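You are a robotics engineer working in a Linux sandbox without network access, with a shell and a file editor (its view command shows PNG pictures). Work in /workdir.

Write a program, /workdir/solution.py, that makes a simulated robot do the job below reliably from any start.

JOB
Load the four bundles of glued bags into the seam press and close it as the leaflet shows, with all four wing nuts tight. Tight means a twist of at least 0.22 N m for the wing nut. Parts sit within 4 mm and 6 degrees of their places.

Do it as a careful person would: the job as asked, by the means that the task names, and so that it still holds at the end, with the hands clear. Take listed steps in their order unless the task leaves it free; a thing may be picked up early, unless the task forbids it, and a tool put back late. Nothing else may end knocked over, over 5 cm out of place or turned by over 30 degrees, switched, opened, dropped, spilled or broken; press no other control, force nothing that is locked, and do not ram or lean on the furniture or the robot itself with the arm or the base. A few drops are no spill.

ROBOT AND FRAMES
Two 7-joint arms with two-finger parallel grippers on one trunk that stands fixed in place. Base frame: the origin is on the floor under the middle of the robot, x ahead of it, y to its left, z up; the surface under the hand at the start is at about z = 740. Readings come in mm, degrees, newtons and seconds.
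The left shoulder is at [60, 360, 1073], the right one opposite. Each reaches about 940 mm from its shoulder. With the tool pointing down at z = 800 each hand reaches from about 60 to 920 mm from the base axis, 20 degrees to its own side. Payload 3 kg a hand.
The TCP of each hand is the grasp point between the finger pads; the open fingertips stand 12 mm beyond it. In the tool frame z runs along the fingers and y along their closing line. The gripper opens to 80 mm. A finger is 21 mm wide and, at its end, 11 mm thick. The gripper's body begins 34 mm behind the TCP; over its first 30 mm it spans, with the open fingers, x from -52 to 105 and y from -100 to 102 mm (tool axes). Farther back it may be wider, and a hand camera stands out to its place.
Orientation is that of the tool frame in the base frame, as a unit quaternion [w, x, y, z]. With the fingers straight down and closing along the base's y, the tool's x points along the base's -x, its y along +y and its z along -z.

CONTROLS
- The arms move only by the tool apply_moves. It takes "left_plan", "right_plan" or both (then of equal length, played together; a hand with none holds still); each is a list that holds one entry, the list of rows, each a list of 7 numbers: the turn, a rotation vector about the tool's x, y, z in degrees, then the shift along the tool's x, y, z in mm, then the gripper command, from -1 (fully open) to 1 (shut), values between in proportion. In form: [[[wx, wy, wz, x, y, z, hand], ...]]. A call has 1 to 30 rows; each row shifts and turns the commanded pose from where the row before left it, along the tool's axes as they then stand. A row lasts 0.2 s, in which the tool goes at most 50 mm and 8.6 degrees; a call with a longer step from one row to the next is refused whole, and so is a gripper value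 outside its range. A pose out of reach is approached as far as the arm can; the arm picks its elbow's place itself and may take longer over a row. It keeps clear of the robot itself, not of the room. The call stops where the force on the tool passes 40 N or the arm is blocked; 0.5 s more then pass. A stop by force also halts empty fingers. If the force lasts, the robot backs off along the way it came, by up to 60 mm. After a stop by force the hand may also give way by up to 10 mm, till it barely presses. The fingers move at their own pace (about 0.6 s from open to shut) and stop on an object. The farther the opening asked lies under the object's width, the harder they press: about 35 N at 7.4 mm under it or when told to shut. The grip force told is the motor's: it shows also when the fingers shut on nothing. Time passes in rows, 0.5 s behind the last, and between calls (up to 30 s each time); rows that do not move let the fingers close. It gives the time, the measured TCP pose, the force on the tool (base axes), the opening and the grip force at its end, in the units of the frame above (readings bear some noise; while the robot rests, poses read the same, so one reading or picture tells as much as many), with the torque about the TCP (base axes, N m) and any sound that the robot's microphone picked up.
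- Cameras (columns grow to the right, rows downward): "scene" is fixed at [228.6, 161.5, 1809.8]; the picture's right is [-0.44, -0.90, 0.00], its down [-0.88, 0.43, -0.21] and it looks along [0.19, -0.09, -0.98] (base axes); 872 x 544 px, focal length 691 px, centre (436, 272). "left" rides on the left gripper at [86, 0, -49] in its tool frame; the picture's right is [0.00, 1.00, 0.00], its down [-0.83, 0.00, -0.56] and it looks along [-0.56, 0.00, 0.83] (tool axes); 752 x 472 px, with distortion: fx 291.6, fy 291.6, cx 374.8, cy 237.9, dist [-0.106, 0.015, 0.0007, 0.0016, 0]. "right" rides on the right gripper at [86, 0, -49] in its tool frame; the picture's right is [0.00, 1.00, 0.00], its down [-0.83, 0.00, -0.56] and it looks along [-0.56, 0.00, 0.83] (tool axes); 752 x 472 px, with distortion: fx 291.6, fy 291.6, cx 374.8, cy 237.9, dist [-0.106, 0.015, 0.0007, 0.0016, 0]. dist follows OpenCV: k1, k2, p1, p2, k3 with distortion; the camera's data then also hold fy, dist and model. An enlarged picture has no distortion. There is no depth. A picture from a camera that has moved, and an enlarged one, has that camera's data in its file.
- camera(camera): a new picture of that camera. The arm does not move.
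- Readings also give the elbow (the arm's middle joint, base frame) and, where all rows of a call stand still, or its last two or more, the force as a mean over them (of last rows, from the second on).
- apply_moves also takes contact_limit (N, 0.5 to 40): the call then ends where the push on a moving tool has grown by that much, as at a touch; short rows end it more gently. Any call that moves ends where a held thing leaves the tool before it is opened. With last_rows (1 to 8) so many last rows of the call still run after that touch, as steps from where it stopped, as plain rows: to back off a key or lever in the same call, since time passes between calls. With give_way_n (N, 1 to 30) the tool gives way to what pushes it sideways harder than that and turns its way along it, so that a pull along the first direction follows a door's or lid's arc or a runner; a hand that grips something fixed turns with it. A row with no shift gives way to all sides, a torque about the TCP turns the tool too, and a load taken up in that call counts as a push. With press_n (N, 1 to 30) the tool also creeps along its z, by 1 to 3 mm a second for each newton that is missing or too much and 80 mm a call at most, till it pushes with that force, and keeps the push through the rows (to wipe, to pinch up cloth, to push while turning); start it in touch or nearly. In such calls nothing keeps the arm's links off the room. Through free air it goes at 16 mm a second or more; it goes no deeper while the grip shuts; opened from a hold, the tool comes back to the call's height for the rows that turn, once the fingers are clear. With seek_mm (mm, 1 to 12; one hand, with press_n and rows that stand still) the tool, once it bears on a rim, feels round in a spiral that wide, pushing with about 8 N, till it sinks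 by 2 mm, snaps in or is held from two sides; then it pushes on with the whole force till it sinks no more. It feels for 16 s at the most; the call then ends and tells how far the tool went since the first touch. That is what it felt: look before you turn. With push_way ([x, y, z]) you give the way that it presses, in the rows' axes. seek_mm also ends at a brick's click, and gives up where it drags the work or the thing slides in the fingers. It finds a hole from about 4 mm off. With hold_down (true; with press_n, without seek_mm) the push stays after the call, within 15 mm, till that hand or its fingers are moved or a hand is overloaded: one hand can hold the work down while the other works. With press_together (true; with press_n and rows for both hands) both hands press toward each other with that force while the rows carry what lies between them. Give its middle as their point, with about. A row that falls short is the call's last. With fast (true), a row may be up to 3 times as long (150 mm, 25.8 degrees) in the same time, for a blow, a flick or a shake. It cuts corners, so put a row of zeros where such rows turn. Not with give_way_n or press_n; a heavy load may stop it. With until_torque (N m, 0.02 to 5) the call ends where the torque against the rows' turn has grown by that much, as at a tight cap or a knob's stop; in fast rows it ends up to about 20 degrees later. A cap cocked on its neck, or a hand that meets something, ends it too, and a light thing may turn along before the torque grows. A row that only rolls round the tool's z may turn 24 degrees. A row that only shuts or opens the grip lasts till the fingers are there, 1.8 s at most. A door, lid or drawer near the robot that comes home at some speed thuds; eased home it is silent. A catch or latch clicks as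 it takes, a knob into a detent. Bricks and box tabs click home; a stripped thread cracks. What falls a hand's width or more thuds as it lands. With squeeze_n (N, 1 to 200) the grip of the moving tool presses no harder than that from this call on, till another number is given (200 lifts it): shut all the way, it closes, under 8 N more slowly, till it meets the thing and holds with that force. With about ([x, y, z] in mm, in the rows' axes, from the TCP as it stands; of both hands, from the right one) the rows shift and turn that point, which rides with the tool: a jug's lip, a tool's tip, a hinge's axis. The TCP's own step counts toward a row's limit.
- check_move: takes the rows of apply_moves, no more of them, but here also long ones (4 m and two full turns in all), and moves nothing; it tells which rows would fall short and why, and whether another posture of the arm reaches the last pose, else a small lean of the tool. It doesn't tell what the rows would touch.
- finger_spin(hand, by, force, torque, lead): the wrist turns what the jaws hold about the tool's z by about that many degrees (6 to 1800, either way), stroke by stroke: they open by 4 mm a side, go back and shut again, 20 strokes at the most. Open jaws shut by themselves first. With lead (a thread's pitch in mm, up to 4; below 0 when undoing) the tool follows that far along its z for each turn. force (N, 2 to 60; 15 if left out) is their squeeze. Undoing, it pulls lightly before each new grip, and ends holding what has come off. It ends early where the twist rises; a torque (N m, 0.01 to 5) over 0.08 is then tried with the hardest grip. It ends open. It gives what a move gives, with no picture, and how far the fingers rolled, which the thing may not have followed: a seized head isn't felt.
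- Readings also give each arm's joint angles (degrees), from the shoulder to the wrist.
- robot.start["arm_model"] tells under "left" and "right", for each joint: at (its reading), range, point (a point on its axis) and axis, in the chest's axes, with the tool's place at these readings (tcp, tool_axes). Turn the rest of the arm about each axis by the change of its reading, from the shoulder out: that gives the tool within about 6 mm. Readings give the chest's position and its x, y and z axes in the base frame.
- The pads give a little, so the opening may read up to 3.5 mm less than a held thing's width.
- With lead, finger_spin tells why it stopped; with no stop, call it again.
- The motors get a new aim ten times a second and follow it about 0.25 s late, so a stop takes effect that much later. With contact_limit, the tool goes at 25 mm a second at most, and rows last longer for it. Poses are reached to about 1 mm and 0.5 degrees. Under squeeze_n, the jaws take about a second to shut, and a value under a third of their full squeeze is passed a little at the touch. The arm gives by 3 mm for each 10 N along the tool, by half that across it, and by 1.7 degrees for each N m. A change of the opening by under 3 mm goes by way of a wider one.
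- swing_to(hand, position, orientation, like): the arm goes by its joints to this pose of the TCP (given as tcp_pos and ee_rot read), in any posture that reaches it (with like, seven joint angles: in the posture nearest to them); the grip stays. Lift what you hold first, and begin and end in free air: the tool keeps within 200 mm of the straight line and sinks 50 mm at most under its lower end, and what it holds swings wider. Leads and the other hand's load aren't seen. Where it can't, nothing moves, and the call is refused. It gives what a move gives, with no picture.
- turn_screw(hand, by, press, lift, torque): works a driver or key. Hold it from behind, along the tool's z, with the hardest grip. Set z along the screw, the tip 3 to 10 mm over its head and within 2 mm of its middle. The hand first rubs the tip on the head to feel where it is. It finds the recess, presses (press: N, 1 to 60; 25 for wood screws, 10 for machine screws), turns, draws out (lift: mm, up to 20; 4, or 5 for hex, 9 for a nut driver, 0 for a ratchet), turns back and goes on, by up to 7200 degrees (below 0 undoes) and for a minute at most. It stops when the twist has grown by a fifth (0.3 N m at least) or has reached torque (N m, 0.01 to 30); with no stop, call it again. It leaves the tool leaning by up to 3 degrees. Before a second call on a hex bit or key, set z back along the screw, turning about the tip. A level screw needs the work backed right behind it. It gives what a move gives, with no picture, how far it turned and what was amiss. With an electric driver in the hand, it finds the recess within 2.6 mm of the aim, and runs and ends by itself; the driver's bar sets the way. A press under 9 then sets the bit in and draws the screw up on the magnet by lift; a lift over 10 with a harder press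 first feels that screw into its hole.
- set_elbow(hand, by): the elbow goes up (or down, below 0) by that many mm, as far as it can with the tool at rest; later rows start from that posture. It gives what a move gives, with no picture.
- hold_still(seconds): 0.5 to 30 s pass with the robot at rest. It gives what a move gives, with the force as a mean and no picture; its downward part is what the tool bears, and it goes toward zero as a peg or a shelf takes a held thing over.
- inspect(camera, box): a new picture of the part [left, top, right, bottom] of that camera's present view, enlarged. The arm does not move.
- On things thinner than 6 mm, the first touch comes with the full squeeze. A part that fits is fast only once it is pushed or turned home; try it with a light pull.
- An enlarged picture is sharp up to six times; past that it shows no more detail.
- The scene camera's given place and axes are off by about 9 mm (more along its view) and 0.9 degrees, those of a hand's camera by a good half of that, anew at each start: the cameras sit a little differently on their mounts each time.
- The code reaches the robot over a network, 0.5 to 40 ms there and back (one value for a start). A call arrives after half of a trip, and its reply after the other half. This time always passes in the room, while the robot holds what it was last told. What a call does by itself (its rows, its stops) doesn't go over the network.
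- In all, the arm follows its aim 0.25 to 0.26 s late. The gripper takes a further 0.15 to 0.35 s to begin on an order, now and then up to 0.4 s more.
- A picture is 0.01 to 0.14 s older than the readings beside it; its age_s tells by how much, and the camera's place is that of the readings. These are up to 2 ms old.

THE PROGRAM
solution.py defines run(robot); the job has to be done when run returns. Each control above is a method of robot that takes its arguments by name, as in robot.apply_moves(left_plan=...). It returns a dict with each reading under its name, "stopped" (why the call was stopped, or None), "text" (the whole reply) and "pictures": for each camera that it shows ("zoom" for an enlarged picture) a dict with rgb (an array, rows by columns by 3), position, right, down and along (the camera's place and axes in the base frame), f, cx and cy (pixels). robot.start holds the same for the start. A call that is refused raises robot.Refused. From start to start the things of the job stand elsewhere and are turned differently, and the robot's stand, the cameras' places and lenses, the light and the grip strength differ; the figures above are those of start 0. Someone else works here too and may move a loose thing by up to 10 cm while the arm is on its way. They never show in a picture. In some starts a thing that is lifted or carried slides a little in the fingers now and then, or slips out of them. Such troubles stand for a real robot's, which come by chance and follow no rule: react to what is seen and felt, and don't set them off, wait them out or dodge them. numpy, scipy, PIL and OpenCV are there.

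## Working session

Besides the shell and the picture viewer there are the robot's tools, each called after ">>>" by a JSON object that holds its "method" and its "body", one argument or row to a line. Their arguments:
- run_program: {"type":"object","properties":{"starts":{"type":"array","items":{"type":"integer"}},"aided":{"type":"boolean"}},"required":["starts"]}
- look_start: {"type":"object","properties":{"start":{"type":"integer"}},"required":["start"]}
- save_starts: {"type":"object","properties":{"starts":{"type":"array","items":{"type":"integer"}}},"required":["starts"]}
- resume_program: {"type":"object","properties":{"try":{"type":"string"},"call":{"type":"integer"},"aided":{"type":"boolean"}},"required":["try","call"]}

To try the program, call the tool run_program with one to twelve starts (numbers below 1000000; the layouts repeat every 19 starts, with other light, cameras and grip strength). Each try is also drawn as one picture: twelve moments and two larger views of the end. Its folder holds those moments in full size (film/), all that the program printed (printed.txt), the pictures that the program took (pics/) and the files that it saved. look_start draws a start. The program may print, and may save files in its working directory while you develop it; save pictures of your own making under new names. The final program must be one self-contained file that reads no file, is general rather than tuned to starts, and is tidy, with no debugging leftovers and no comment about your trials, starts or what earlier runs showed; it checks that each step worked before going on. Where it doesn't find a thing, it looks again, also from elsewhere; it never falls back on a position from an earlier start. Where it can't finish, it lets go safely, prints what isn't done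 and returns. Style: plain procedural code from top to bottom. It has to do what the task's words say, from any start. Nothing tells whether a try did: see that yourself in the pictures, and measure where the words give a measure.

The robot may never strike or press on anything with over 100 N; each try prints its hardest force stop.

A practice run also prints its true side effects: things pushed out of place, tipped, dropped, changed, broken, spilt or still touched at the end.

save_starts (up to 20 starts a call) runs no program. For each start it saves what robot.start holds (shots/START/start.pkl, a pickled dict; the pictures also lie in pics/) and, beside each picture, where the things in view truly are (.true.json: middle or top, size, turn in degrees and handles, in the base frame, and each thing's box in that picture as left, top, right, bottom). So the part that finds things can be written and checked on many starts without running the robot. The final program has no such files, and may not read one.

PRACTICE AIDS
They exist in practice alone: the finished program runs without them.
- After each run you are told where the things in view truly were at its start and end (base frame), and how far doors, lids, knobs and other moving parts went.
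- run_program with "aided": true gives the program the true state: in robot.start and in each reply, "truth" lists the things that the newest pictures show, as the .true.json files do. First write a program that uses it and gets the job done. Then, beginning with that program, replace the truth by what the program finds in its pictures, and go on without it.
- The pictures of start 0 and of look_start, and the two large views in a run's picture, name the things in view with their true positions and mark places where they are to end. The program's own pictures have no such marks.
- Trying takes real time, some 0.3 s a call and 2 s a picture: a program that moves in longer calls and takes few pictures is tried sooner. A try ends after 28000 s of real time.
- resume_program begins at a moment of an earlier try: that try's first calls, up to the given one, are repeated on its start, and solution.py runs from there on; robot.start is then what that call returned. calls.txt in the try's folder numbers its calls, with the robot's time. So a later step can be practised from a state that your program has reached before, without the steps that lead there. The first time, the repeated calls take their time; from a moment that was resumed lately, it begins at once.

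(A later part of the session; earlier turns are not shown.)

>>> {"method": "run_program", "body": {
  "starts": [38,39,40,41,42,43,44,45]
}}

```text
start 38: the program ran to its end; ended at 2112 s after 997 calls; force stops 0; side effects: none; picture: runs/034_start38/film.png
truly, at the start (base frame, mm): press bed middle [400.0, 74.0, 794.0], turned -89.0 degrees; glued sleeve bundle middle [327.0, -224.0, 749.0], turned 99.0 degrees; glued sleeve bundle middle [410.0, -185.0, 749.0], turned -90.0 degrees; thin middle board middle [352.0, 367.0, 748.0], turned -91.0 degrees; glued sleeve bundle middle [482.0, -154.0, 749.0], turned -90.0 degrees; glued sleeve bundle middle [576.0, -181.0, 749.0], turned -90.0 degrees; green top board middle [562.0, 428.0, 756.0], turned -98.0 degrees; clamp bar middle [513.0, 90.0, 746.0], turned 0.0 degrees; clamp bar middle [586.0, -10.0, 746.0], turned 21.0 degrees; thick washer middle [655.0, 36.0, 744.0], turned -62.0 degrees; thick washer middle [630.0, 179.0, 744.0], turned -171.0 degrees; thick washer middle [289.0, -89.0, 744.0], turned -67.0 degrees; thick washer middle [662.0, 231.0, 744.0], turned 87.0 degrees; wing nut middle [531.0, 228.0, 751.0], turned 117.0 degrees; wing nut middle [572.0, 157.0, 751.0], turned 147.0 degrees; wing nut middle [269.0, 88.0, 751.0], turned 80.0 degrees
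truly, at the end (base frame, mm): press bed middle [399.0, 74.0, 794.0], turned -91.0 degrees; thin middle board middle [399.0, 74.0, 790.0], turned -90.0 degrees; green top board middle [400.0, 74.0, 821.0], turned -91.0 degrees; clamp bar middle [401.0, 175.0, 823.0], turned 89.0 degrees; clamp bar middle [399.0, -25.0, 823.0], turned 90.0 degrees; thick washer middle [456.0, 174.0, 833.0], turned -79.0 degrees; thick washer middle [454.0, -26.0, 833.0], turned 170.0 degrees; thick washer middle [342.0, -25.0, 834.0], turned -63.0 degrees; thick washer middle [345.0, 175.0, 834.0], turned 76.0 degrees; wing nut middle [454.0, -27.0, 849.0], turned 140.0 degrees; wing nut middle [456.0, 173.0, 849.0], turned 36.0 degrees; wing nut middle [344.0, 174.0, 850.0], turned 122.0 degrees; wing nut middle [342.0, -26.0, 850.0], turned 179.0 degrees
  -0.8   0.    0.24 -0.01  0.11] 15.4 14.9
[930 1965s] STEP 18
[930 1965s] TIGHTEN right [456.04 -28.99 838.4 ] 59.1
[937 1979s]     press right [ 0.14 -0.39  0.49  0.14  0.13  0.03] 0.78
[938 1979s]     fit right wing nut [-0.51 -0.04  0.16  0.07 -0.01  0.32] 0.83
[938 1979s]     fit right wing nut [ 1.99  0.15  0.38  0.09  0.01 -3.89] 0.83
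[941 1986s]     fit right wing nut [ 0.34 -0.72  0.14 -0.    0.   -0.06] 0.84
[944 1997s]     * apply_moves ['stopped in row 19 (right hand): the torque grew by the amount asked; the commanded pose is now the measured one']
[944 1997s]   stroke [ 1.3   0.49 -1.29] 25.84 True [1.   1.3  0.5  0.02 0.02 0.04] 15.6 15.0
[947 2002s] TIGHTEN right [345.1  173.26 840.35] 17.68
[952 2010s]     press right [-0.63  1.39  0.42 -0.   -0.   -0.38] 0.87
[953 2010s]     fit right wing nut [-0.06  0.06  0.19  0.03  0.05 -0.71] 0.92
[953 2010s]     fit right wing nut [ 0.31  0.28  0.23  0.04  0.05 -1.79] 0.93
[956 2017s]     fit right wing nut [ 0.46 -0.65  0.25  0.01  0.    0.11] 0.89
[959 2029s]     * apply_moves ['stopped in row 19 (right hand): the torque grew by the amount asked; the commanded pose is now the measured one']
[959 2029s]   stroke [ 0.05 -0.15  0.36] 26.54 True [-0.6  -0.2   0.2   0.05  0.03  0.03] 15.8 14.8
[962 2034s] TIGHTEN left [340.83 -26.05 838.47] 101.08
[969 2049s]     press left [ 1.78 -2.01 -0.39  0.03  0.04  0.39] 0.86
[970 2049s]     fit left wing nut [-0.14  0.05 -0.09  0.01 -0.03 -0.86] 0.96
[970 2049s]     fit left wing nut [ 0.23 -0.16 -0.14  0.01 -0.03 -3.73] 0.95
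[973 2056s]     fit left wing nut [ 0.32  0.85 -0.05 -0.   -0.    0.32] 0.95
[976 2068s]     * apply_moves ['stopped in row 20 (left hand): the torque grew by the amount asked; the commanded pose is now the measured one']
[976 2068s]   stroke [-0.34 -0.09  0.95] 26.76 True [ 0.5  -0.8  -0.7   0.   -0.04 -0.01] 15.6 15.0
[979 2073s] TIGHTEN left [457.38 174.2  838.43] 109.72
[984 2081s]     press left [-0.15  2.61  0.02 -0.03  0.02  0.03] 0.89
[985 2081s]     fit left wing nut [ 0.12  0.08  0.01 -0.07  0.   -0.23] 0.9
[985 2081s]     fit left wing nut [-0.42  0.02 -0.02 -0.07  0.   -3.31] 0.89
[988 2087s]     fit left wing nut [ 0.49 -1.35  0.19  0.01  0.   -0.  ] 0.89
[991 2099s]     * apply_moves ['stopped in row 20 (left hand): the torque grew by the amount asked; the commanded pose is now the measured one']
[991 2099s]   stroke [-0.44 -0.63 -0.74] 27.23 True [-0.4   0.7   0.3  -0.1   0.04  0.  ] 15.7 15.1
loose 0
real 3578.381997823715

start 39: the program ran to its end; ended at 1973 s after 920 calls; force stops 0; side effects: none; picture: runs/034_start39/film.png
truly, at the start (base frame, mm): press bed middle [396.0, 135.0, 794.0], turned 91.0 degrees; glued sleeve bundle middle [315.0, -221.0, 749.0], turned -95.0 degrees; glued sleeve bundle middle [406.0, -205.0, 749.0], turned -88.0 degrees; thin middle board middle [342.0, 435.0, 748.0], turned -96.0 degrees; glued sleeve bundle middle [495.0, -222.0, 749.0], turned -82.0 degrees; glued sleeve bundle middle [597.0, -249.0, 749.0], turned 98.0 degrees; green top board middle [532.0, 479.0, 756.0], turned -96.0 degrees; clamp bar middle [521.0, 96.0, 746.0], turned 3.0 degrees; clamp bar middle [602.0, -28.0, 746.0], turned 23.0 degrees; thick washer middle [567.0, 150.0, 744.0], turned -84.0 degrees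; thick washer middle [656.0, 310.0, 744.0], turned -162.0 degrees; thick washer middle [522.0, -72.0, 744.0], turned -158.0 degrees; thick washer middle [663.0, 203.0, 744.0], turned 26.0 degrees; wing nut middle [603.0, 206.0, 751.0], turned 166.0 degrees; wing nut middle [718.0, -197.0, 751.0], turned 59.0 degrees; wing nut middle [585.0, 105.0, 751.0], turned 2.0 degrees
truly, at the end (base frame, mm): press bed middle [387.0, 131.0, 794.0], turned 93.0 degrees; thin middle board middle [387.0, 132.0, 790.0], turned -87.0 degrees; glued sleeve bundle middle [349.0, 130.0, 796.0], turned -87.0 degrees; green top board middle [388.0, 131.0, 821.0], turned -87.0 degrees; clamp bar middle [392.0, 32.0, 823.0], turned 93.0 degrees; clamp bar middle [382.0, 231.0, 823.0], turned 92.0 degrees; thick washer middle [327.0, 229.0, 834.0], turned -82.0 degrees; thick washer middle [336.0, 29.0, 833.0], turned -157.0 degrees; thick washer middle [448.0, 35.0, 833.0], turned -154.0 degrees; thick washer middle [438.0, 234.0, 834.0], turned 24.0 degrees; wing nut middle [448.0, 34.0, 849.0], turned 114.0 degrees; wing nut middle [326.0, 228.0, 850.0], turned -136.0 degrees; wing nut middle [336.0, 29.0, 849.0], turned -115.0 degrees; wing nut middle [438.0, 234.0, 849.0], turned -37.0 degrees
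  0.5  -0.03  0.01  0.35] 15.3 15.3
[853 1826s] STEP 17
[853 1826s] TIGHTEN left [448.21  34.27 836.31] 34.34
[858 1834s]     press left [ 0.4  -1.92  0.33  0.01  0.01 -0.87] 0.89
[859 1834s]     fit left wing nut [ 0.08 -0.15  0.22  0.07  0.   -1.25] 0.94
[859 1834s]     fit left wing nut [ 0.02  0.41  0.24  0.06 -0.   -7.48] 0.95
[862 1840s]     fit left wing nut [-0.83 -0.06  0.42  0.    0.    0.34] 0.91
[865 1853s]     * apply_moves ['stopped in row 24 (left hand): the torque grew by the amount asked; the commanded pose is now the measured one']
[865 1853s]   stroke [ 1.37 -0.55  0.85] 34.37 True [ 0.5   0.3   0.1  -0.02  0.11  0.1 ] 16.0 14.6
[868 1858s] TIGHTEN right [324.5  229.76 837.06] -64.25
[875 1871s]     press right [-1.09  0.47  0.43  0.04 -0.04 -0.57] 0.85
[876 1871s]     fit right wing nut [ 0.23  0.14  0.15  0.03  0.04 -0.18] 0.89
[876 1871s]     fit right wing nut [ 0.32  0.71  0.08 -0.03 -0.03 -2.94] 0.91
[879 1882s]     fit right wing nut [-0.59  1.48  1.13  0.01  0.    0.36] 0.94
[882 1893s]     * apply_moves ['stopped in row 19 (right hand): the torque grew by the amount asked; the commanded pose is now the measured one']
[882 1893s]   stroke [-0.21 -0.13 -0.09] 26.15 True [-0.1  -0.4  -0.5   0.02 -0.02  0.13] 15.7 14.9
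[885 1898s] TIGHTEN right [333.22  27.84 837.66] -31.15
[890 1907s]     press right [-0.36 -1.37  3.63  0.24  0.08 -0.09] 0.87
[891 1907s]     fit right wing nut [ 0.18 -0.15 -0.2  -0.04 -0.02  1.13] 0.91
[891 1907s]     fit right wing nut [ 0.62 -0.84 -0.16 -0.02 -0.02 -4.18] 0.91
[894 1914s]     fit right wing nut [-1.41  0.66 -1.53 -0.01  0.01 -0.4 ] 0.9
[897 1924s]     * apply_moves ['stopped in row 18 (right hand): the torque grew by the amount asked; the commanded pose is now the measured one']
[897 1924s]   stroke [-0.36 -0.3  -1.08] 23.88 True [-1.7  -0.6   1.9   0.    0.15  0.08] 15.5 15.0
[900 1930s] TIGHTEN left [440.45 231.3  840.43] 27.02
[907 1944s]     press left [ 0.77  0.76 -2.71  0.03 -0.13  0.37] 0.93
[908 1944s]     fit left wing nut [-0.19  0.02  0.13 -0.03 -0.07  0.27] 0.97
[908 1944s]     fit left wing nut [-1.37  0.51 -0.02  0.01  0.05 -0.38] 0.97
[911 1950s]     fit left wing nut [ 0.44  0.81  0.56  0.   -0.   -0.06] 0.96
[914 1962s]     * apply_moves ['stopped in row 19 (left hand): the torque grew by the amount asked; the commanded pose is now the measured one']
[914 1962s]   stroke [ 2.15  0.99 -0.44] 26.78 True [ 0.2   0.2  -0.4  -0.04  0.09  0.01] 15.7 15.1
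loose 0
real 3424.269121170044

start 40: the program crashed; ended at 159 s after 178 calls; force stops 0; side effects: none; picture: runs/034_start40/film.png
truly, at the start (base frame, mm): press bed middle [328.0, 54.0, 794.0], turned -90.0 degrees; glued sleeve bundle middle [284.0, -248.0, 749.0], turned -93.0 degrees; glued sleeve bundle middle [360.0, -235.0, 749.0], turned -90.0 degrees; thin middle board middle [332.0, 327.0, 748.0], turned -95.0 degrees; glued sleeve bundle middle [482.0, -237.0, 749.0], turned -64.0 degrees; glued sleeve bundle middle [591.0, -284.0, 749.0], turned -89.0 degrees; green top board middle [519.0, 373.0, 756.0], turned 89.0 degrees; clamp bar middle [451.0, 39.0, 746.0], turned 3.0 degrees; clamp bar middle [561.0, 23.0, 746.0], turned -10.0 degrees; thick washer middle [216.0, 158.0, 744.0], turned -106.0 degrees; thick washer middle [607.0, 132.0, 744.0], turned -56.0 degrees; thick washer middle [317.0, -127.0, 744.0], turned 11.0 degrees; thick washer middle [377.0, -116.0, 744.0], turned 3.0 degrees; wing nut middle [502.0, 87.0, 751.0], turned 88.0 degrees; wing nut middle [582.0, -165.0, 751.0], turned -38.0 degrees; wing nut middle [465.0, 190.0, 751.0], turned 37.0 degrees
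truly, at the end (base frame, mm): press bed middle [328.0, 54.0, 794.0], turned -90.0 degrees; glued sleeve bundle middle [284.0, -248.0, 749.0], turned -93.0 degrees; glued sleeve bundle middle [360.0, -235.0, 749.0], turned -90.0 degrees; thin middle board middle [332.0, 327.0, 748.0], turned -95.0 degrees; glued sleeve bundle middle [482.0, -237.0, 749.0], turned -64.0 degrees; glued sleeve bundle middle [591.0, -284.0, 749.0], turned -89.0 degrees; green top board middle [519.0, 373.0, 756.0], turned 89.0 degrees; clamp bar middle [451.0, 39.0, 746.0], turned 3.0 degrees; clamp bar middle [561.0, 23.0, 746.0], turned -10.0 degrees; thick washer middle [216.0, 158.0, 744.0], turned -106.0 degrees; thick washer middle [607.0, 132.0, 744.0], turned -56.0 degrees; thick washer middle [317.0, -127.0, 744.0], turned 11.0 degrees; thick washer middle [377.0, -116.0, 744.0], turned 3.0 degrees; wing nut middle [502.0, 87.0, 751.0], turned 88.0 degrees; wing nut middle [582.0, -165.0, 751.0], turned -38.0 degrees; wing nut middle [465.0, 190.0, 751.0], turned 37.0 degrees
 [ 616.34 -221.23  757.82] 0.44
[162 146s]     spot wing nut [0.11, 0.21] [407.13 429.9  742.99] 1.02
[163 146s]     spot wing nut [0.41, 0.43] [ 615.42 -199.58  756.84] 0.26
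[164 146s]     spot wing nut [0.19, 0.16] [353.39 203.87 744.37] 0.02
[165 146s]     spot wing nut [0.43, 0.26] [ 881.91 -135.38  740.84] 0.49
[166 146s]     spot wing nut [0.47, 0.38] [ 870.04 -203.56  739.94] 0.22
[167 146s]     spot washer [0.0, 0.0] [ 326.76 -117.21 1010.39] 0.0
[168 146s]     spot washer [0.27, 0.19] [452.22 263.99 752.06] 0.07
[169 146s]     spot washer [0.32, 0.25] [586.31 260.59 751.96] 0.22
[170 146s]     spot washer [0.5, 0.49] [520.89 311.82 752.19] 0.22
[171 146s]     spot washer [0.4, 0.4] [ 831.83 -193.71  740.59] 0.22
[172 146s]     spot washer [0.31, 0.25] [586.31 260.5  751.95] 0.13
[173 146s]     spot washer [0.37, 0.32] [810.35  60.92 739.47] 0.14
[174 146s]     spot washer [0.26, 0.11] [592.15 477.68 750.61] 0.39
[175 146s]     spot washer [0.36, 0.27] [798.8  191.98 739.76] 0.18
[175 146s]   survey left {'bundle': 3, 'wing nut': 2, 'washer': 2} 0
real 276.55897283554077
Traceback (most recent call last):
  File "solution.py", line 1613, in run
    main()
    ~~~~^^
  File "solution.py", line 1592, in main
    get_ready()
    ~~~~~~~~~^^
  File "solution.py", line 910, in get_ready
    survey()
    ~~~~~~^^
  File "solution.py", line 859, in survey
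    wide = overview(hand, x, y, z)
  File "solution.py", line 801, in overview
    swing(hand, tool_at(point, 0, 20))
    ~~~~~^^^^^^^^^^^^^^^^^^^^^^^^^^^^^
  File "solution.py", line 492, in swing
    order('swing_to', hand=hand, position=goal[:3, 3].tolist(), like=[float(q) for q in like],
    ~~~~~^^^^^^^^^^^^^^^^^^^^^^^^^^^^^^^^^^^^^^^^^^^^^^^^^^^^^^^^^^^^^^^^^^^^^^^^^^^^^^^^^^^^^
  File "solution.py", line 398, in order
    reply = getattr(state['robot'], control)(**arguments)
Refused: it found no way there; nothing moved

start 41: the program did not end by itself; ended at 654 s after 404 calls; force stops 0; side effects: none; picture: runs/034_start41/film.png
truly, at the start (base frame, mm): press bed middle [380.0, -28.0, 794.0], turned -88.0 degrees; glued sleeve bundle middle [312.0, -281.0, 749.0], turned 100.0 degrees; glued sleeve bundle middle [409.0, -350.0, 749.0], turned 91.0 degrees; thin middle board middle [357.0, 266.0, 748.0], turned -95.0 degrees; glued sleeve bundle middle [502.0, -273.0, 749.0], turned -97.0 degrees; glued sleeve bundle middle [623.0, -283.0, 749.0], turned -92.0 degrees; green top board middle [540.0, 314.0, 756.0], turned -92.0 degrees; clamp bar middle [500.0, 36.0, 746.0], turned -5.0 degrees; clamp bar middle [562.0, -18.0, 746.0], turned 8.0 degrees; thick washer middle [266.0, -42.0, 744.0], turned 87.0 degrees; thick washer middle [677.0, 150.0, 744.0], turned 160.0 degrees; thick washer middle [660.0, 85.0, 744.0], turned 136.0 degrees; thick washer middle [614.0, -90.0, 744.0], turned 104.0 degrees; wing nut middle [576.0, 121.0, 751.0], turned -21.0 degrees; wing nut middle [515.0, 152.0, 751.0], turned -46.0 degrees; wing nut middle [585.0, -155.0, 751.0], turned 101.0 degrees
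truly, at the end (base frame, mm): press bed middle [381.0, -16.0, 794.0], turned -84.0 degrees; glued sleeve bundle middle [344.0, -20.0, 773.0], turned 97.0 degrees; glued sleeve bundle middle [409.0, -350.0, 749.0], turned 91.0 degrees; thin middle board middle [381.0, -16.0, 790.0], turned -84.0 degrees; glued sleeve bundle middle [343.0, -21.0, 797.0], turned -84.0 degrees; glued sleeve bundle middle [418.0, -13.0, 773.0], turned -84.0 degrees; green top board middle [540.0, 314.0, 756.0], turned -92.0 degrees; clamp bar middle [678.0, 284.0, 746.0], turned -5.0 degrees; clamp bar middle [561.0, -21.0, 746.0], turned -37.0 degrees; thick washer middle [380.0, -199.0, 744.0], turned 87.0 degrees; thick washer middle [677.0, 150.0, 744.0], turned 160.0 degrees; thick washer middle [660.0, 85.0, 744.0], turned 136.0 degrees; thick washer middle [614.0, -90.0, 744.0], turned 104.0 degrees; wing nut middle [576.0, 121.0, 751.0], turned -21.0 degrees; wing nut middle [515.0, 152.0, 751.0], turned -46.0 degrees; wing nut middle [585.0, -155.0, 751.0], turned 101.0 degrees
5  0.26  0.   -0.    0.   -0.24] 0.09
The middle board is not where it was seen; looking again.
[341 550s]     press left [ 0.69  0.29 -2.14  0.07 -0.03  0.18] 0.93
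[344 550s]     spot middle board [0.1] [356.26 265.85 739.62] 0.04
[345 550s]     spot wing nut [0.96] [ 584.56 -152.72  739.7 ] 0.19
[346 550s]     spot middle board [1.0] [344.79 318.48 737.93] 0.46
[346 550s]   survey left {} 0
[351 559s]   survey right {} 0
[351 559s] FETCH middle board right [344.64 319.83 738.4 ] rel [ 0.   0.  19.5] -27.64 0.0 open 26 cost 0.78
[357 570s]     fit right middle board [-0.96 -0.26  0.05  0.04 -0.03 -0.06] 0.99
[357 570s]   gap 29.89
[359 576s]     fit right middle board [-0.89  0.13  1.7  -0.02  0.07  0.04] 0.92
[361 580s]   opening 15.1 [-0.2  -0.6   0.1   0.14  0.07  0.04]
[363 582s]     press left [-2.93  0.87  0.93 -0.07  0.11  0.02] 0.95
[365 587s]     in hand [-0.13  0.11 -0.31 -0.12  0.18 -0.14] 0.95
[367 588s]     fit left middle board [-0.86  0.72 -0.35 -0.11 -0.01  0.15] 0.95
[369 592s]   hop [0. 0.] False -7.3 [ 0.8  -0.5  -1.7   0.01  0.02 -0.01]
[370 598s]     * apply_moves ['stopped in row 23 (right hand): touch']
[371 598s]     * apply_moves ['stopped in row 3 (right hand): touch']
[371 598s]   left 5.2
[376 604s]     fit right middle board [ 0.31  0.13 -0.2  -0.32 -0.08 -0.21] 0.99
[376 604s]     press right [ 0.44 -0.21  0.03  0.07  0.09 -0.04] 0.95
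[376 604s] STEP 3
[376 604s] FETCH bundle right [ 500.73 -273.67  740.06] rel [-8.  0. 24.] 27.61 0.0 open 65 cost 0.11
[381 612s]     fit right bundle [ 1.14 -1.66  0.28  0.01 -0.   -0.02] 1.0
[381 612s]     fit right bundle [ 1.06 -1.63  0.57  0.01 -0.04 -0.09] 1.0
[381 612s]   gap 13.1
[383 617s]     fit right bundle [-0.58  1.11 -1.19 -0.    0.02  0.09] 1.0
[385 623s]   opening 54.3 [ 0.   -0.2  -0.1   0.1  -0.01  0.03]
[389 631s]     in hand [ 0.01  0.14  0.75  0.01 -0.03 -0.07] 0.99
[389 631s]     fit right middle board [ 0.01  0.94 -1.02  0.01 -0.02 -0.1 ] 0.91
[391 635s]     * apply_moves ['stopped in row 10 (right hand): touch']
[392 636s]     * apply_moves ['stopped in row 3 (right hand): touch']
[392 636s]   left 5.52
[397 642s]     fit right middle board [-0.08 -0.74  0.07  0.01  0.    0.13] 0.98
[397 642s]     fit right bundle [-0.18 -0.66  0.69 -0.02 -0.01  0.05] 0.99
[397 642s] STEP 4
[397 642s] FETCH bundle right [ 409.31 -349.57  740.02] rel [-8.  0. 24.] 44.98 0.0 open 65 cost 0.1
[402 649s]     fit right bundle [-1.29 -0.52  0.06  0.   -0.02 -0.05] 0.99
[402 649s]   gap 46.08

start 42: the program did not end by itself; ended at 1290 s after 710 calls; force stops 0; side effects: none; picture: runs/034_start42/film.png
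truly, at the start (base frame, mm): press bed middle [383.0, -10.0, 794.0], turned -90.0 degrees; glued sleeve bundle middle [303.0, -358.0, 749.0], turned -98.0 degrees; glued sleeve bundle middle [419.0, -329.0, 749.0], turned -96.0 degrees; thin middle board middle [371.0, 311.0, 748.0], turned -79.0 degrees; glued sleeve bundle middle [510.0, -278.0, 749.0], turned -88.0 degrees; glued sleeve bundle middle [602.0, -297.0, 749.0], turned -90.0 degrees; green top board middle [657.0, 359.0, 756.0], turned -38.0 degrees; clamp bar middle [522.0, 85.0, 746.0], turned -3.0 degrees; clamp bar middle [568.0, -10.0, 746.0], turned 0.0 degrees; thick washer middle [636.0, 11.0, 744.0], turned 175.0 degrees; thick washer middle [267.0, -28.0, 744.0], turned -52.0 degrees; thick washer middle [643.0, -30.0, 744.0], turned 83.0 degrees; thick washer middle [571.0, 163.0, 744.0], turned -147.0 degrees; wing nut middle [503.0, -77.0, 751.0], turned 109.0 degrees; wing nut middle [635.0, 72.0, 751.0], turned 177.0 degrees; wing nut middle [617.0, -166.0, 751.0], turned -104.0 degrees
truly, at the end (base frame, mm): press bed middle [381.0, -10.0, 794.0], turned -90.0 degrees; glued sleeve bundle middle [418.0, -10.0, 797.0], turned -90.0 degrees; glued sleeve bundle middle [344.0, -12.0, 797.0], turned -90.0 degrees; thin middle board middle [381.0, -11.0, 790.0], turned -90.0 degrees; glued sleeve bundle middle [419.0, -11.0, 773.0], turned -90.0 degrees; glued sleeve bundle middle [345.0, -10.0, 773.0], turned -90.0 degrees; green top board middle [382.0, -10.0, 822.0], turned -90.0 degrees; clamp bar middle [382.0, -110.0, 824.0], turned -90.0 degrees; clamp bar middle [382.0, 90.0, 824.0], turned 90.0 degrees; thick washer middle [326.0, 90.0, 834.0], turned 172.0 degrees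; thick washer middle [437.0, 89.0, 834.0], turned -30.0 degrees; thick washer middle [325.0, -110.0, 834.0], turned 89.0 degrees; thick washer middle [438.0, -111.0, 834.0], turned -142.0 degrees; wing nut middle [440.0, -202.0, 751.0], turned 119.0 degrees; wing nut middle [437.0, -111.0, 850.0], turned 123.0 degrees; wing nut middle [326.0, 90.0, 850.0], turned -37.0 degrees
False [ 0.7  -4.6   1.1   0.02 -0.09 -0.01] 40.4 40.4
[635 1113s]   stroke [-0.03  0.8  -0.72] 1734.68 False [-0.8  -2.7   0.3   0.02  0.01 -0.02] 40.8 40.8
[638 1118s] STEP 13
[638 1118s] FETCH wing nut right [ 617.5  -168.42  740.32] rel [ 0.  0. 21.] -77.65 0.0 open 52 cost 0.82
[645 1129s]     fit right wing nut [ 1.18 -2.36 -0.05  0.    0.   -0.24] 0.96
[646 1129s]     fit right wing nut [ 2.6   0.8  -0.66 -0.01  0.   -0.35] 0.93
[646 1129s]   gap 19.01
[648 1134s]     fit right wing nut [ 0.36 -1.1   0.62  0.    0.    0.11] 0.89
[650 1140s]   opening 40.3 [ 0.1  -0.2  -0.5   0.03 -0.01  0.02]
[652 1142s]     in hand [0.01 0.89 1.58 0.3  0.03 0.01] 0.91
[655 1154s]     press right [-0.73  2.12  1.23 -0.04  0.04 -0.58] 0.84
[657 1157s]     in hand [-0.04  0.57  0.43 -0.14  0.04  0.  ] 0.84
[657 1157s]     stud [ 0.94 -0.49  0.18] 0.9
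[659 1161s]     * apply_moves ['stopped in row 8 (right hand): touch']
[659 1161s]   touch -2.6 [-0.5   0.5   0.5   0.01  0.03  0.  ]
[660 1165s]     * apply_moves ['the right tool went since the first touch: [-1.3, -0.6, 0.0]', 'stopped in row 5 (right hand): it sank and bears again, or is held from two sides; the commanded pose is now the measured one']
[661 1172s]   turned 222.09 7.17 [-4.2  -3.3   2.9  -0.19  0.08  0.03]
[662 1173s]     * apply_moves ['stopped in row 6 (right hand): touch']
[666 1186s]   stroke [-0.88 -0.59 -0.57] 180.24 False [ 1.9  -0.3   0.   -0.09 -0.02  0.01] 40.4 40.4
[670 1195s]   stroke [ 0.22  0.31 -0.69] 360.27 False [ 1.9  -0.6   0.7  -0.03 -0.01 -0.07] 40.4 40.4
[674 1204s]   stroke [ 1.32  1.11 -2.82] 540.79 False [ 3.1  -1.   -0.7  -0.06 -0.05  0.  ] 40.3 40.3
[678 1214s]   stroke [ 1.32  0.41 -0.34] 720.71 False [-3.2  -2.6   1.3   0.01  0.02  0.05] 40.6 40.6
[682 1224s]   stroke [ 0.82 -0.59  0.33] 901.09 False [-3.7  -3.1   1.2   0.03 -0.04 -0.03] 40.4 40.4
[686 1233s]   stroke [ 1.22 -0.29 -0.7 ] 1081.83 False [-2.6   0.7   0.8  -0.03  0.02 -0.01] 40.3 40.3
[690 1242s]   stroke [ 1.62 -0.29  1.48] 1262.28 False [-4.5   3.    0.2  -0.06  0.07 -0.02] 40.5 40.5
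[694 1252s]   stroke [-0.08 -0.59 -1.25] 1442.5 False [-1.1   1.5  -0.5   0.02  0.01 -0.05] 40.9 40.9
[698 1262s]   stroke [ 1.02 -2.19 -1.08] 1622.4 False [-3.6   1.8   1.    0.01 -0.02 -0.03] 40.4 40.4
[702 1270s]   stroke [ 2.42  0.31 -1.27] 1736.47 False [-5.8   0.5  -0.7  -0.02 -0.06 -0.02] 40.5 40.5
[705 1278s] STEP 14
[705 1278s] FETCH wing nut right [ 565.49 -156.92  740.94] rel [ 0.  0. 14.] -49.9 0.0 open 26.6 cost 1.72

start 43: the program ran to its end; ended at 1259 s after 742 calls; force stops 0; side effects: none; picture: runs/034_start43/film.png
truly, at the start (base frame, mm): press bed middle [330.0, 4.0, 794.0], turned -89.0 degrees; glued sleeve bundle middle [286.0, -385.0, 749.0], turned -90.0 degrees; glued sleeve bundle middle [363.0, -311.0, 749.0], turned -88.0 degrees; thin middle board middle [300.0, 285.0, 748.0], turned -87.0 degrees; glued sleeve bundle middle [454.0, -281.0, 749.0], turned -88.0 degrees; glued sleeve bundle middle [529.0, -281.0, 749.0], turned -91.0 degrees; green top board middle [493.0, 295.0, 756.0], turned -92.0 degrees; clamp bar middle [495.0, 62.0, 746.0], turned 25.0 degrees; clamp bar middle [530.0, -131.0, 746.0], turned -77.0 degrees; thick washer middle [489.0, -41.0, 744.0], turned -96.0 degrees; thick washer middle [670.0, -288.0, 744.0], turned 137.0 degrees; thick washer middle [593.0, -302.0, 744.0], turned -75.0 degrees; wing nut middle [568.0, 15.0, 751.0], turned -109.0 degrees; wing nut middle [586.0, 111.0, 751.0], turned 52.0 degrees; wing nut middle [604.0, 269.0, 751.0], turned -81.0 degrees; wing nut middle [589.0, -64.0, 751.0], turned -95.0 degrees
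truly, at the end (base frame, mm): press bed middle [330.0, 3.0, 794.0], turned -89.0 degrees; thin middle board middle [330.0, 3.0, 790.0], turned -89.0 degrees; green top board middle [330.0, 3.0, 822.0], turned -89.0 degrees; clamp bar middle [332.0, -97.0, 824.0], turned 91.0 degrees; clamp bar middle [329.0, 102.0, 824.0], turned -89.0 degrees; thick washer middle [383.0, 104.0, 834.0], turned 43.0 degrees; thick washer middle [276.0, -98.0, 834.0], turned -96.0 degrees; thick washer middle [388.0, -95.0, 834.0], turned 143.0 degrees; thick washer middle [272.0, 102.0, 834.0], turned -68.0 degrees; wing nut middle [272.0, 102.0, 850.0], turned 154.0 degrees; wing nut middle [388.0, -96.0, 850.0], turned -53.0 degrees; wing nut middle [587.0, 246.0, 747.0], turned -22.0 degrees; wing nut middle [589.0, -64.0, 751.0], turned -95.0 degrees
[609 1117s]     spot wing nut [0.49, 0.37] [590.46 249.77 740.27] 0.27
[609 1117s]     spot wing nut [0.5, 0.95, 0.51, 0.55, 0.52, 0.64] [591.   255.19 752.74] 61.05
[610 1117s]     spot wing nut [0.34, 0.35] [268.26 115.   861.18] 0.13
[610 1117s]     spot wing nut [0.29, 0.57, 0.51, 0.49, 0.38, 0.27] [269.47 125.19 869.87] 89.06
[611 1117s]     spot wing nut [0.75] [583.2  -50.49 762.49] 0.72
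[611 1117s]     spot wing nut [0.82, 0.67, 0.68, 0.4, 0.51, 0.29] [583.25 -50.4  762.29] 2.01
[612 1117s]     spot wing nut [0.47, 0.35] [590.86 249.66 740.08] 0.32
[612 1117s]     spot wing nut [0.47, 0.93, 0.53, 0.51, 0.53, 0.61] [590.97 255.19 752.83] 61.21
[612 1117s]   survey left {'wing nut': 1} 5
[618 1135s]     spot wing nut [0.0] [605.36 269.4  878.8 ] 0.11
[619 1135s]     spot wing nut [0.19] [582.63 -48.94 762.69] 1.67
[620 1135s]     spot wing nut [0.13] [279.33 107.18 859.68] 6.7
[621 1135s]     spot wing nut [0.81] [593.69 254.7  752.83] 60.45
[621 1135s]   survey right {} 5
[625 1148s]     press left [-0.01  0.1   0.04  0.05 -0.25  0.  ] 0.87
[627 1148s]   survey left {} 0
[632 1153s]   survey right {} 0
[636 1158s]     press left [ 0.01 -0.03  0.02  0.03 -0.25 -0.01] 0.87
[638 1158s]   survey left {} 0
[643 1163s]   survey right {} 0
[647 1168s]     press left [-0.01  0.05 -0.    0.05 -0.24 -0.  ] 0.87
[649 1168s]   survey left {} 0
[654 1174s]   survey right {} 0
[658 1179s]     press left [ 0.01 -0.02 -0.    0.04 -0.25  0.  ] 0.87
[660 1179s]   survey left {} 0
[665 1185s]   survey right {} 0
[669 1190s]     press left [ 0.01 -0.01 -0.03  0.04 -0.26  0.01] 0.87
[671 1190s]   survey left {} 0
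[676 1196s]   survey right {} 0
[680 1201s]     press left [-0.02  0.02  0.01  0.05 -0.25 -0.01] 0.86
[682 1201s]   survey left {} 0
[687 1207s]   survey right {} 0
[691 1212s]     press left [ 0.02 -0.01 -0.02  0.04 -0.26  0.01] 0.87
[693 1212s]   survey left {} 0
[698 1217s]   survey right {} 0
[702 1222s]     press left [-0.01 -0.    0.01  0.04 -0.25 -0.  ] 0.87
[704 1222s]   survey left {} 0
[709 1228s]   survey right {} 0
[713 1233s]     press left [-0.02  0.01  0.01  0.04 -0.25  0.  ] 0.87
[715 1233s]   survey left {} 0
[720 1238s]   survey right {} 0
[724 1243s]     press left [ 0.01 -0.    0.01  0.04 -0.25 -0.01] 0.87
[726 1243s]   survey left {} 0
[731 1248s]   survey right {} 0
[735 1253s]     press left [ 0.02 -0.01 -0.    0.04 -0.26  0.01] 0.87
[737 1253s]   survey left {} 0
[742 1258s]   survey right {} 0
Not done: wing nut
real 2505.3283231258392

start 44: the program crashed; ended at 79 s after 49 calls; force stops 0; side effects: none; picture: runs/034_start44/film.png
truly, at the start (base frame, mm): press bed middle [386.0, -1.0, 794.0], turned -82.0 degrees; glued sleeve bundle middle [312.0, -284.0, 749.0], turned -78.0 degrees; glued sleeve bundle middle [414.0, -403.0, 749.0], turned -98.0 degrees; thin middle board middle [365.0, 311.0, 748.0], turned -90.0 degrees; glued sleeve bundle middle [511.0, -312.0, 749.0], turned 92.0 degrees; glued sleeve bundle middle [584.0, -285.0, 749.0], turned -90.0 degrees; green top board middle [537.0, 310.0, 756.0], turned -90.0 degrees; clamp bar middle [514.0, -31.0, 746.0], turned -1.0 degrees; clamp bar middle [563.0, -58.0, 746.0], turned 177.0 degrees; thick washer middle [540.0, 142.0, 744.0], turned 159.0 degrees; thick washer middle [692.0, 207.0, 744.0], turned 149.0 degrees; thick washer middle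 [520.0, -196.0, 744.0], turned -33.0 degrees; thick washer middle [573.0, -174.0, 744.0], turned -13.0 degrees; wing nut middle [655.0, -78.0, 751.0], turned -70.0 degrees; wing nut middle [630.0, 141.0, 751.0], turned -17.0 degrees; wing nut middle [625.0, 39.0, 751.0], turned -78.0 degrees
truly, at the end (base frame, mm): press bed middle [386.0, -1.0, 794.0], turned -82.0 degrees; glued sleeve bundle middle [312.0, -284.0, 749.0], turned -78.0 degrees; glued sleeve bundle middle [414.0, -403.0, 749.0], turned -98.0 degrees; thin middle board middle [365.0, 311.0, 748.0], turned -90.0 degrees; glued sleeve bundle middle [511.0, -312.0, 749.0], turned 92.0 degrees; glued sleeve bundle middle [584.0, -285.0, 749.0], turned -90.0 degrees; green top board middle [537.0, 310.0, 756.0], turned -90.0 degrees; clamp bar middle [514.0, -31.0, 746.0], turned -1.0 degrees; clamp bar middle [563.0, -58.0, 746.0], turned 177.0 degrees; thick washer middle [540.0, 142.0, 744.0], turned 159.0 degrees; thick washer middle [692.0, 207.0, 744.0], turned 149.0 degrees; thick washer middle [520.0, -196.0, 744.0], turned -33.0 degrees; thick washer middle [573.0, -174.0, 744.0], turned -13.0 degrees; wing nut middle [655.0, -78.0, 751.0], turned -70.0 degrees; wing nut middle [630.0, 141.0, 751.0], turned -17.0 degrees; wing nut middle [625.0, 39.0, 751.0], turned -78.0 degrees
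[7 10s]     spot bed [0.96] [383.66  -1.45 734.29] 0.45
[8 10s]     spot bed [0.32] [341.53   0.36 740.76] 0.23
[9 10s]     spot bed [0.31] [379.2  316.55 739.01] 1.37
[13 18s]     spot bed [0.96] [388.96   0.06 730.24] 0.24
[14 18s]     spot bed [0.42] [387.2  286.68 738.99] 1.83
[15 18s]     spot bed [0.48] [398.44 -39.27 745.01] 1.37
[21 28s]     spot bed [0.94] [384.22  -0.65 733.02] 0.67
[22 28s]     spot bed [0.37] [378.56 309.75 742.07] 0.81
[23 28s]     spot bed [0.32] [378.73 336.95 742.04] 0.56
[29 42s]     spot bed [0.94] [387.68  -0.98 733.48] 0.63
[30 42s]     spot bed [0.42] [379.85 298.77 739.23] 0.98
[31 42s]     spot bed [0.35] [379.45 253.51 737.39] 0.3
[37 56s]     spot bed [0.94] [382.32  -0.75 733.47] 0.26
[38 56s]     spot bed [0.31] [477.49 -32.12 740.23] 0.55
[39 56s]     spot bed [0.44] [381.33 299.94 736.15] 1.9
[45 71s]     spot bed [0.94] [389.28   1.25 731.56] 0.47
[46 71s]     spot bed [0.44] [389.82 287.7  736.73] 1.46
[47 71s]     spot bed [0.23] [395.59  51.09 744.34] 0.27
real 107.12359881401062
Traceback (most recent call last):
  File "solution.py", line 1613, in run
    main()
    ~~~~^^
  File "solution.py", line 1592, in main
    get_ready()
    ~~~~~~~~~^^
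  File "solution.py", line 909, in get_ready
    calibrate(hand)
    ~~~~~~~~~^^^^^^
  File "solution.py", line 882, in calibrate
    centre, views = put(bed()['pose'], [0, 0, 45]), []
                        ~~~^^
  File "solution.py", line 553, in bed
    return state['things'][0]
           ~~~~~~~~~~~~~~~^^^
IndexError: list index out of range

start 45: the program did not end by itself; ended at 479 s after 319 calls; force stops 0; side effects: sp top is still touched; picture: runs/034_start45/film.png
truly, at the start (base frame, mm): press bed middle [375.0, -56.0, 794.0], turned 92.0 degrees; glued sleeve bundle middle [300.0, -286.0, 749.0], turned -91.0 degrees; glued sleeve bundle middle [403.0, -298.0, 749.0], turned -97.0 degrees; thin middle board middle [342.0, 316.0, 748.0], turned -91.0 degrees; glued sleeve bundle middle [493.0, -302.0, 749.0], turned -96.0 degrees; glued sleeve bundle middle [594.0, -291.0, 749.0], turned -93.0 degrees; green top board middle [561.0, 314.0, 756.0], turned -93.0 degrees; clamp bar middle [514.0, -67.0, 746.0], turned -7.0 degrees; clamp bar middle [569.0, -14.0, 746.0], turned 4.0 degrees; thick washer middle [629.0, -56.0, 744.0], turned -106.0 degrees; thick washer middle [581.0, -151.0, 744.0], turned -62.0 degrees; thick washer middle [263.0, -91.0, 744.0], turned 4.0 degrees; thick washer middle [651.0, -108.0, 744.0], turned -165.0 degrees; wing nut middle [595.0, 124.0, 751.0], turned 57.0 degrees; wing nut middle [671.0, -244.0, 751.0], turned -63.0 degrees; wing nut middle [765.0, -261.0, 751.0], turned -16.0 degrees
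truly, at the end (base frame, mm): press bed middle [375.0, -56.0, 794.0], turned 92.0 degrees; glued sleeve bundle middle [412.0, -55.0, 797.0], turned -88.0 degrees; glued sleeve bundle middle [337.0, -59.0, 797.0], turned -88.0 degrees; thin middle board middle [374.0, -58.0, 790.0], turned -88.0 degrees; green top board middle [373.0, -56.0, 877.0], turned -88.0 degrees; clamp bar middle [569.0, -14.0, 746.0], turned 4.0 degrees; thick washer middle [629.0, -56.0, 744.0], turned -106.0 degrees; thick washer middle [581.0, -151.0, 744.0], turned -62.0 degrees; thick washer middle [522.0, -81.0, 744.0], turned 4.0 degrees; thick washer middle [651.0, -108.0, 744.0], turned -165.0 degrees; wing nut middle [595.0, 124.0, 751.0], turned 57.0 degrees; wing nut middle [671.0, -244.0, 751.0], turned -63.0 degrees; wing nut middle [765.0, -261.0, 751.0], turned -16.0 degrees; wing nut middle [461.0, 132.0, 751.0], turned -1.0 degrees; press leaflet middle [790.0, 46.0, 873.0], turned -90.0 degrees
ost 0.33
[253 386s]     press left [ 3.   -0.81  0.02  0.    0.01  0.29] 0.85
[253 386s]     fit left bundle [ 1.24  1.13 -2.62 -0.   -0.06  0.18] 0.99
[253 386s]   gap 11.22
[255 392s]     fit left bundle [ 1.8  -5.86 -0.11  0.    0.02  0.15] 0.45
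The bundle is not where it was seen; looking again.
[262 400s]     press left [ 3.17 -0.48 -0.45 -0.03 -0.14  0.14] 0.81
[265 400s]     spot clamp bar [0.98] [569.09 -12.22 738.57] 0.12
[266 400s]     spot washer [0.96] [ 651.13 -107.04  738.25] 0.26
[267 400s]     spot washer [0.96] [ 580.89 -149.72  738.62] 0.32
[268 400s]     spot washer [0.98] [628.89 -55.32 738.4 ] 0.16
[269 400s]     spot washer [0.94] [521.3  -79.93 738.77] 0.26
[270 400s]     spot bundle [0.48] [ 303.95 -285.11  738.04] 0.23
[271 400s]     spot wing nut [0.91] [ 670.75 -243.02  739.15] 0.06
[272 400s]     spot wing nut [0.93] [ 764.84 -260.7   738.92] 0.06
[274 400s]     spot bundle [0.99] [ 302.6  -373.77  738.44] 0.11
[274 400s]   survey left {} 0
[280 410s]     spot clamp bar [0.99] [570.4  -13.97 738.39] 0.15
[281 410s]     spot washer [0.97] [ 652.44 -107.8   737.88] 0.11
[282 410s]     spot wing nut [0.83] [ 672.06 -244.97  739.43] 0.19
[282 410s]   survey right {} 0
[282 410s] FETCH bundle left [ 302.69 -375.38  738.81] rel [50. -0. 24.] 23.99 0.0 open 65 cost 1.53
[288 423s]     fit left bundle [0.68 0.4  0.47 0.   0.02 0.03] 1.0
[288 423s]   gap 38.68
[290 428s]     fit left bundle [ 0.49 -0.56 -0.02  0.    0.01  0.13] 0.98
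[292 434s]   opening 53.8 [-0.2   0.6   0.6  -0.04 -0.02  0.01]
[296 442s]     in hand [-0.25  0.01  0.05 -0.11  0.03 -0.1 ] 0.97
[296 442s]     fit left middle board [-0.96  0.04  0.13  0.01 -0.   -0.01] 0.7
[298 447s]     * apply_moves ['stopped in row 9 (left hand): touch']
[299 448s]     * apply_moves ['stopped in row 3 (left hand): touch']
[299 448s]   left 5.67
[304 454s]     fit left middle board [ 0.04 -0.41 -0.05 -0.   -0.01  0.14] 0.94
[304 454s]     fit left bundle [ 1.29 -0.14  0.19  0.05 -0.11  0.3 ] 0.99
[304 454s] STEP 5
[304 454s] FETCH top board left [562.6  312.72 738.91] rel [ 0.   0.  26.5] -42.77 0.0 open 26 cost 0.07
[309 460s]     fit left top board [ 1.46  2.06  1.73  0.07 -0.14  0.11] 0.94
[309 460s]   gap 36.16
[311 465s]     fit left top board [-1.21 -0.37 -0.68  0.   -0.06 -0.07] 0.94
[313 470s]   opening 15.8 [-0.6  -0.5   3.4  -0.37  0.07 -0.1 ]
[315 472s]     press right [ 2.01 -1.    0.29  0.06 -0.05 -0.18] 0.77
[317 477s]     in hand [-0.49 -0.15  0.21  0.03 -0.05 -0.19] 0.85
```

```bash
cd /workdir/runs; free -m; for s in 41 42 45; do ls -la 034_start$s | head -12; tail -n 2 034_start$s/calls.txt; done; for s in 38 39 41 42 43 45; do echo == $s; grep -n "looking again\|elbow\|blocked" 034_start$s/printed.txt | cut -c1-150; done; du -sh /workdir/runs; df -h /workdir | tail -1
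```

```text
               total        used        free      shared  buff/cache   available
Mem:            3991         384        3519          13         333        3607
Swap:              0           0           0
total 1736
drwxr-xr-x  4 agent agent    4096 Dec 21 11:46 .
drwxr-xr-x 61 agent agent    4096 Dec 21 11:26 ..
-rw-r--r--  1 agent agent    8617 Jan  1  1970 calls.txt
drwxr-xr-x  2 agent agent    4096 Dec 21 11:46 film
-rw-r--r--  1 agent agent 1615368 Jan  1  1970 film.png
drwxr-xr-x  2 agent agent   12288 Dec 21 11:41 pics
-rw-r--r--  1 agent agent   29440 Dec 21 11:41 points.pkl
-rw-r--r--  1 agent agent   14527 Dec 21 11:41 printed.txt
-rw-r--r--  1 agent agent   70883 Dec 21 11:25 solution.py
403 654.4 s apply_moves
404 654.4 s camera
total 1692
drwxr-xr-x  4 agent agent    4096 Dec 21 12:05 .
drwxr-xr-x 61 agent agent    4096 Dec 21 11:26 ..
-rw-r--r--  1 agent agent   15876 Jan  1  1970 calls.txt
drwxr-xr-x  2 agent agent    4096 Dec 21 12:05 film
-rw-r--r--  1 agent agent 1487193 Jan  1  1970 film.png
drwxr-xr-x  2 agent agent   20480 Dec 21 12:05 pics
-rw-r--r--  1 agent agent   80601 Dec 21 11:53 points.pkl
-rw-r--r--  1 agent agent   25516 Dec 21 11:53 printed.txt
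-rw-r--r--  1 agent agent   70883 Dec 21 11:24 solution.py
709 1289.7 s apply_moves
710 1289.8 s camera
total 1864
drwxr-xr-x  4 agent agent    4096 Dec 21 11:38 .
drwxr-xr-x 61 agent agent    4096 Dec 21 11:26 ..
-rw-r--r--  1 agent agent    6781 Jan  1  1970 calls.txt
drwxr-xr-x  2 agent agent    4096 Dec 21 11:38 film
-rw-r--r--  1 agent agent 1755488 Jan  1  1970 film.png
drwxr-xr-x  2 agent agent   12288 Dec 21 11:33 pics
-rw-r--r--  1 agent agent   30271 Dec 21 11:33 points.pkl
-rw-r--r--  1 agent agent   11817 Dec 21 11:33 printed.txt
-rw-r--r--  1 agent agent   70883 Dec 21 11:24 solution.py
318 478.8 s apply_moves
319 478.8 s inspect
== 38
121:The bundle slipped out of the fingers; looking again.
315:The wing nut is not where it was seen; looking again.
== 39
3:[12 18s]     ! left elbow [ -42.1  430.4 1378.6] [ 36.3 -36.7   1.1 160.2   0.7  56.4  17. ]
250:The washer was not put in: the stud is not where it was seen; looking again.
== 41
46:[80 104s]   blocked [ 0.49  2.46 48.92 -0.42 -0.22  0.17] [ 0.7   0.2   0.    0.03  0.   -0.01]
47:The clamp bar could not be reached: the hand touched something; looking again.
59:[104 140s]   blocked [ 1.2   1.27 17.9  -0.08 -0.6   0.58] [ 0.5  -0.6   0.5   0.05  0.02  0.06]
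60:The clamp bar could not be reached: the hand touched something; looking again.
77:[133 179s]   blocked [ 0.48 -0.53 17.64 -0.35 -0.18  0.1 ] [-0.5  -0.2  -0.3   0.01 -0.03 -0.01]
78:The clamp bar could not be reached: the hand touched something; looking again.
91:[158 216s]   blocked [ 0.73  0.55 23.21 -0.76 -0.48  0.11] [ 0.1  -0.1   0.    0.03  0.01  0.04]
92:The clamp bar could not be reached: the hand touched something; looking again.
105:[183 251s]   blocked [-0.8   0.4  16.82 -0.37 -0.84  0.29] [ 0.7   0.3  -0.2   0.05 -0.01  0.01]
106:The clamp bar could not be reached: the hand touched something; looking again.
119:[208 288s]   blocked [ 0.1  -1.36 12.35 -1.13 -0.81  0.6 ] [ 0.4  -0.3   0.    0.02  0.02 -0.01]
120:The clamp bar could not be reached: the hand touched something; looking again.
188:The middle board is not where it was seen; looking again.
== 42
45:The wing nut is not where it was seen; looking again.
194:[327 536s]   blocked [ 0.14 -0.75 14.26  0.23 -0.57 -0.27] [ 0.8  -0.6  -0.6  -0.05  0.08 -0.05]
195:The clamp bar could not be reached: the hand touched something; looking again.
205:[352 600s]   blocked [ 0.4   1.04  9.25  0.49 -0.01 -0.25] [ 0.5   0.2   0.6  -0.05  0.09 -0.02]
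206:The clamp bar could not be reached: the hand touched something; looking again.
218:[379 639s]   blocked [ 1.45 -0.69  9.55  0.79 -0.67 -0.58] [ 0.4   0.3   0.3   0.01 -0.04  0.02]
219:The clamp bar could not be reached: the hand touched something; looking again.
230:[405 677s]   blocked [ 0.32 -0.48  9.99  0.72 -0.26  0.19] [-0.4   0.8  -0.6  -0.04  0.03 -0.01]
231:The clamp bar could not be reached: the hand touched something; looking again.
== 43
99:[175 271s]     * apply_moves ['stopped in row 3 (left hand): the arm was blocked (arm near the other arm); the commanded pose is now the measured o
135:The bundle slipped out of the fingers; looking again.
319:The wing nut slipped out of the fingers; looking again.
== 45
103:The middle board slipped out of the fingers; looking again.
150:The bundle is not where it was seen; looking again.
2.1G	/workdir/runs
/dev/vda        252G  3.6G   78G   5% /
```

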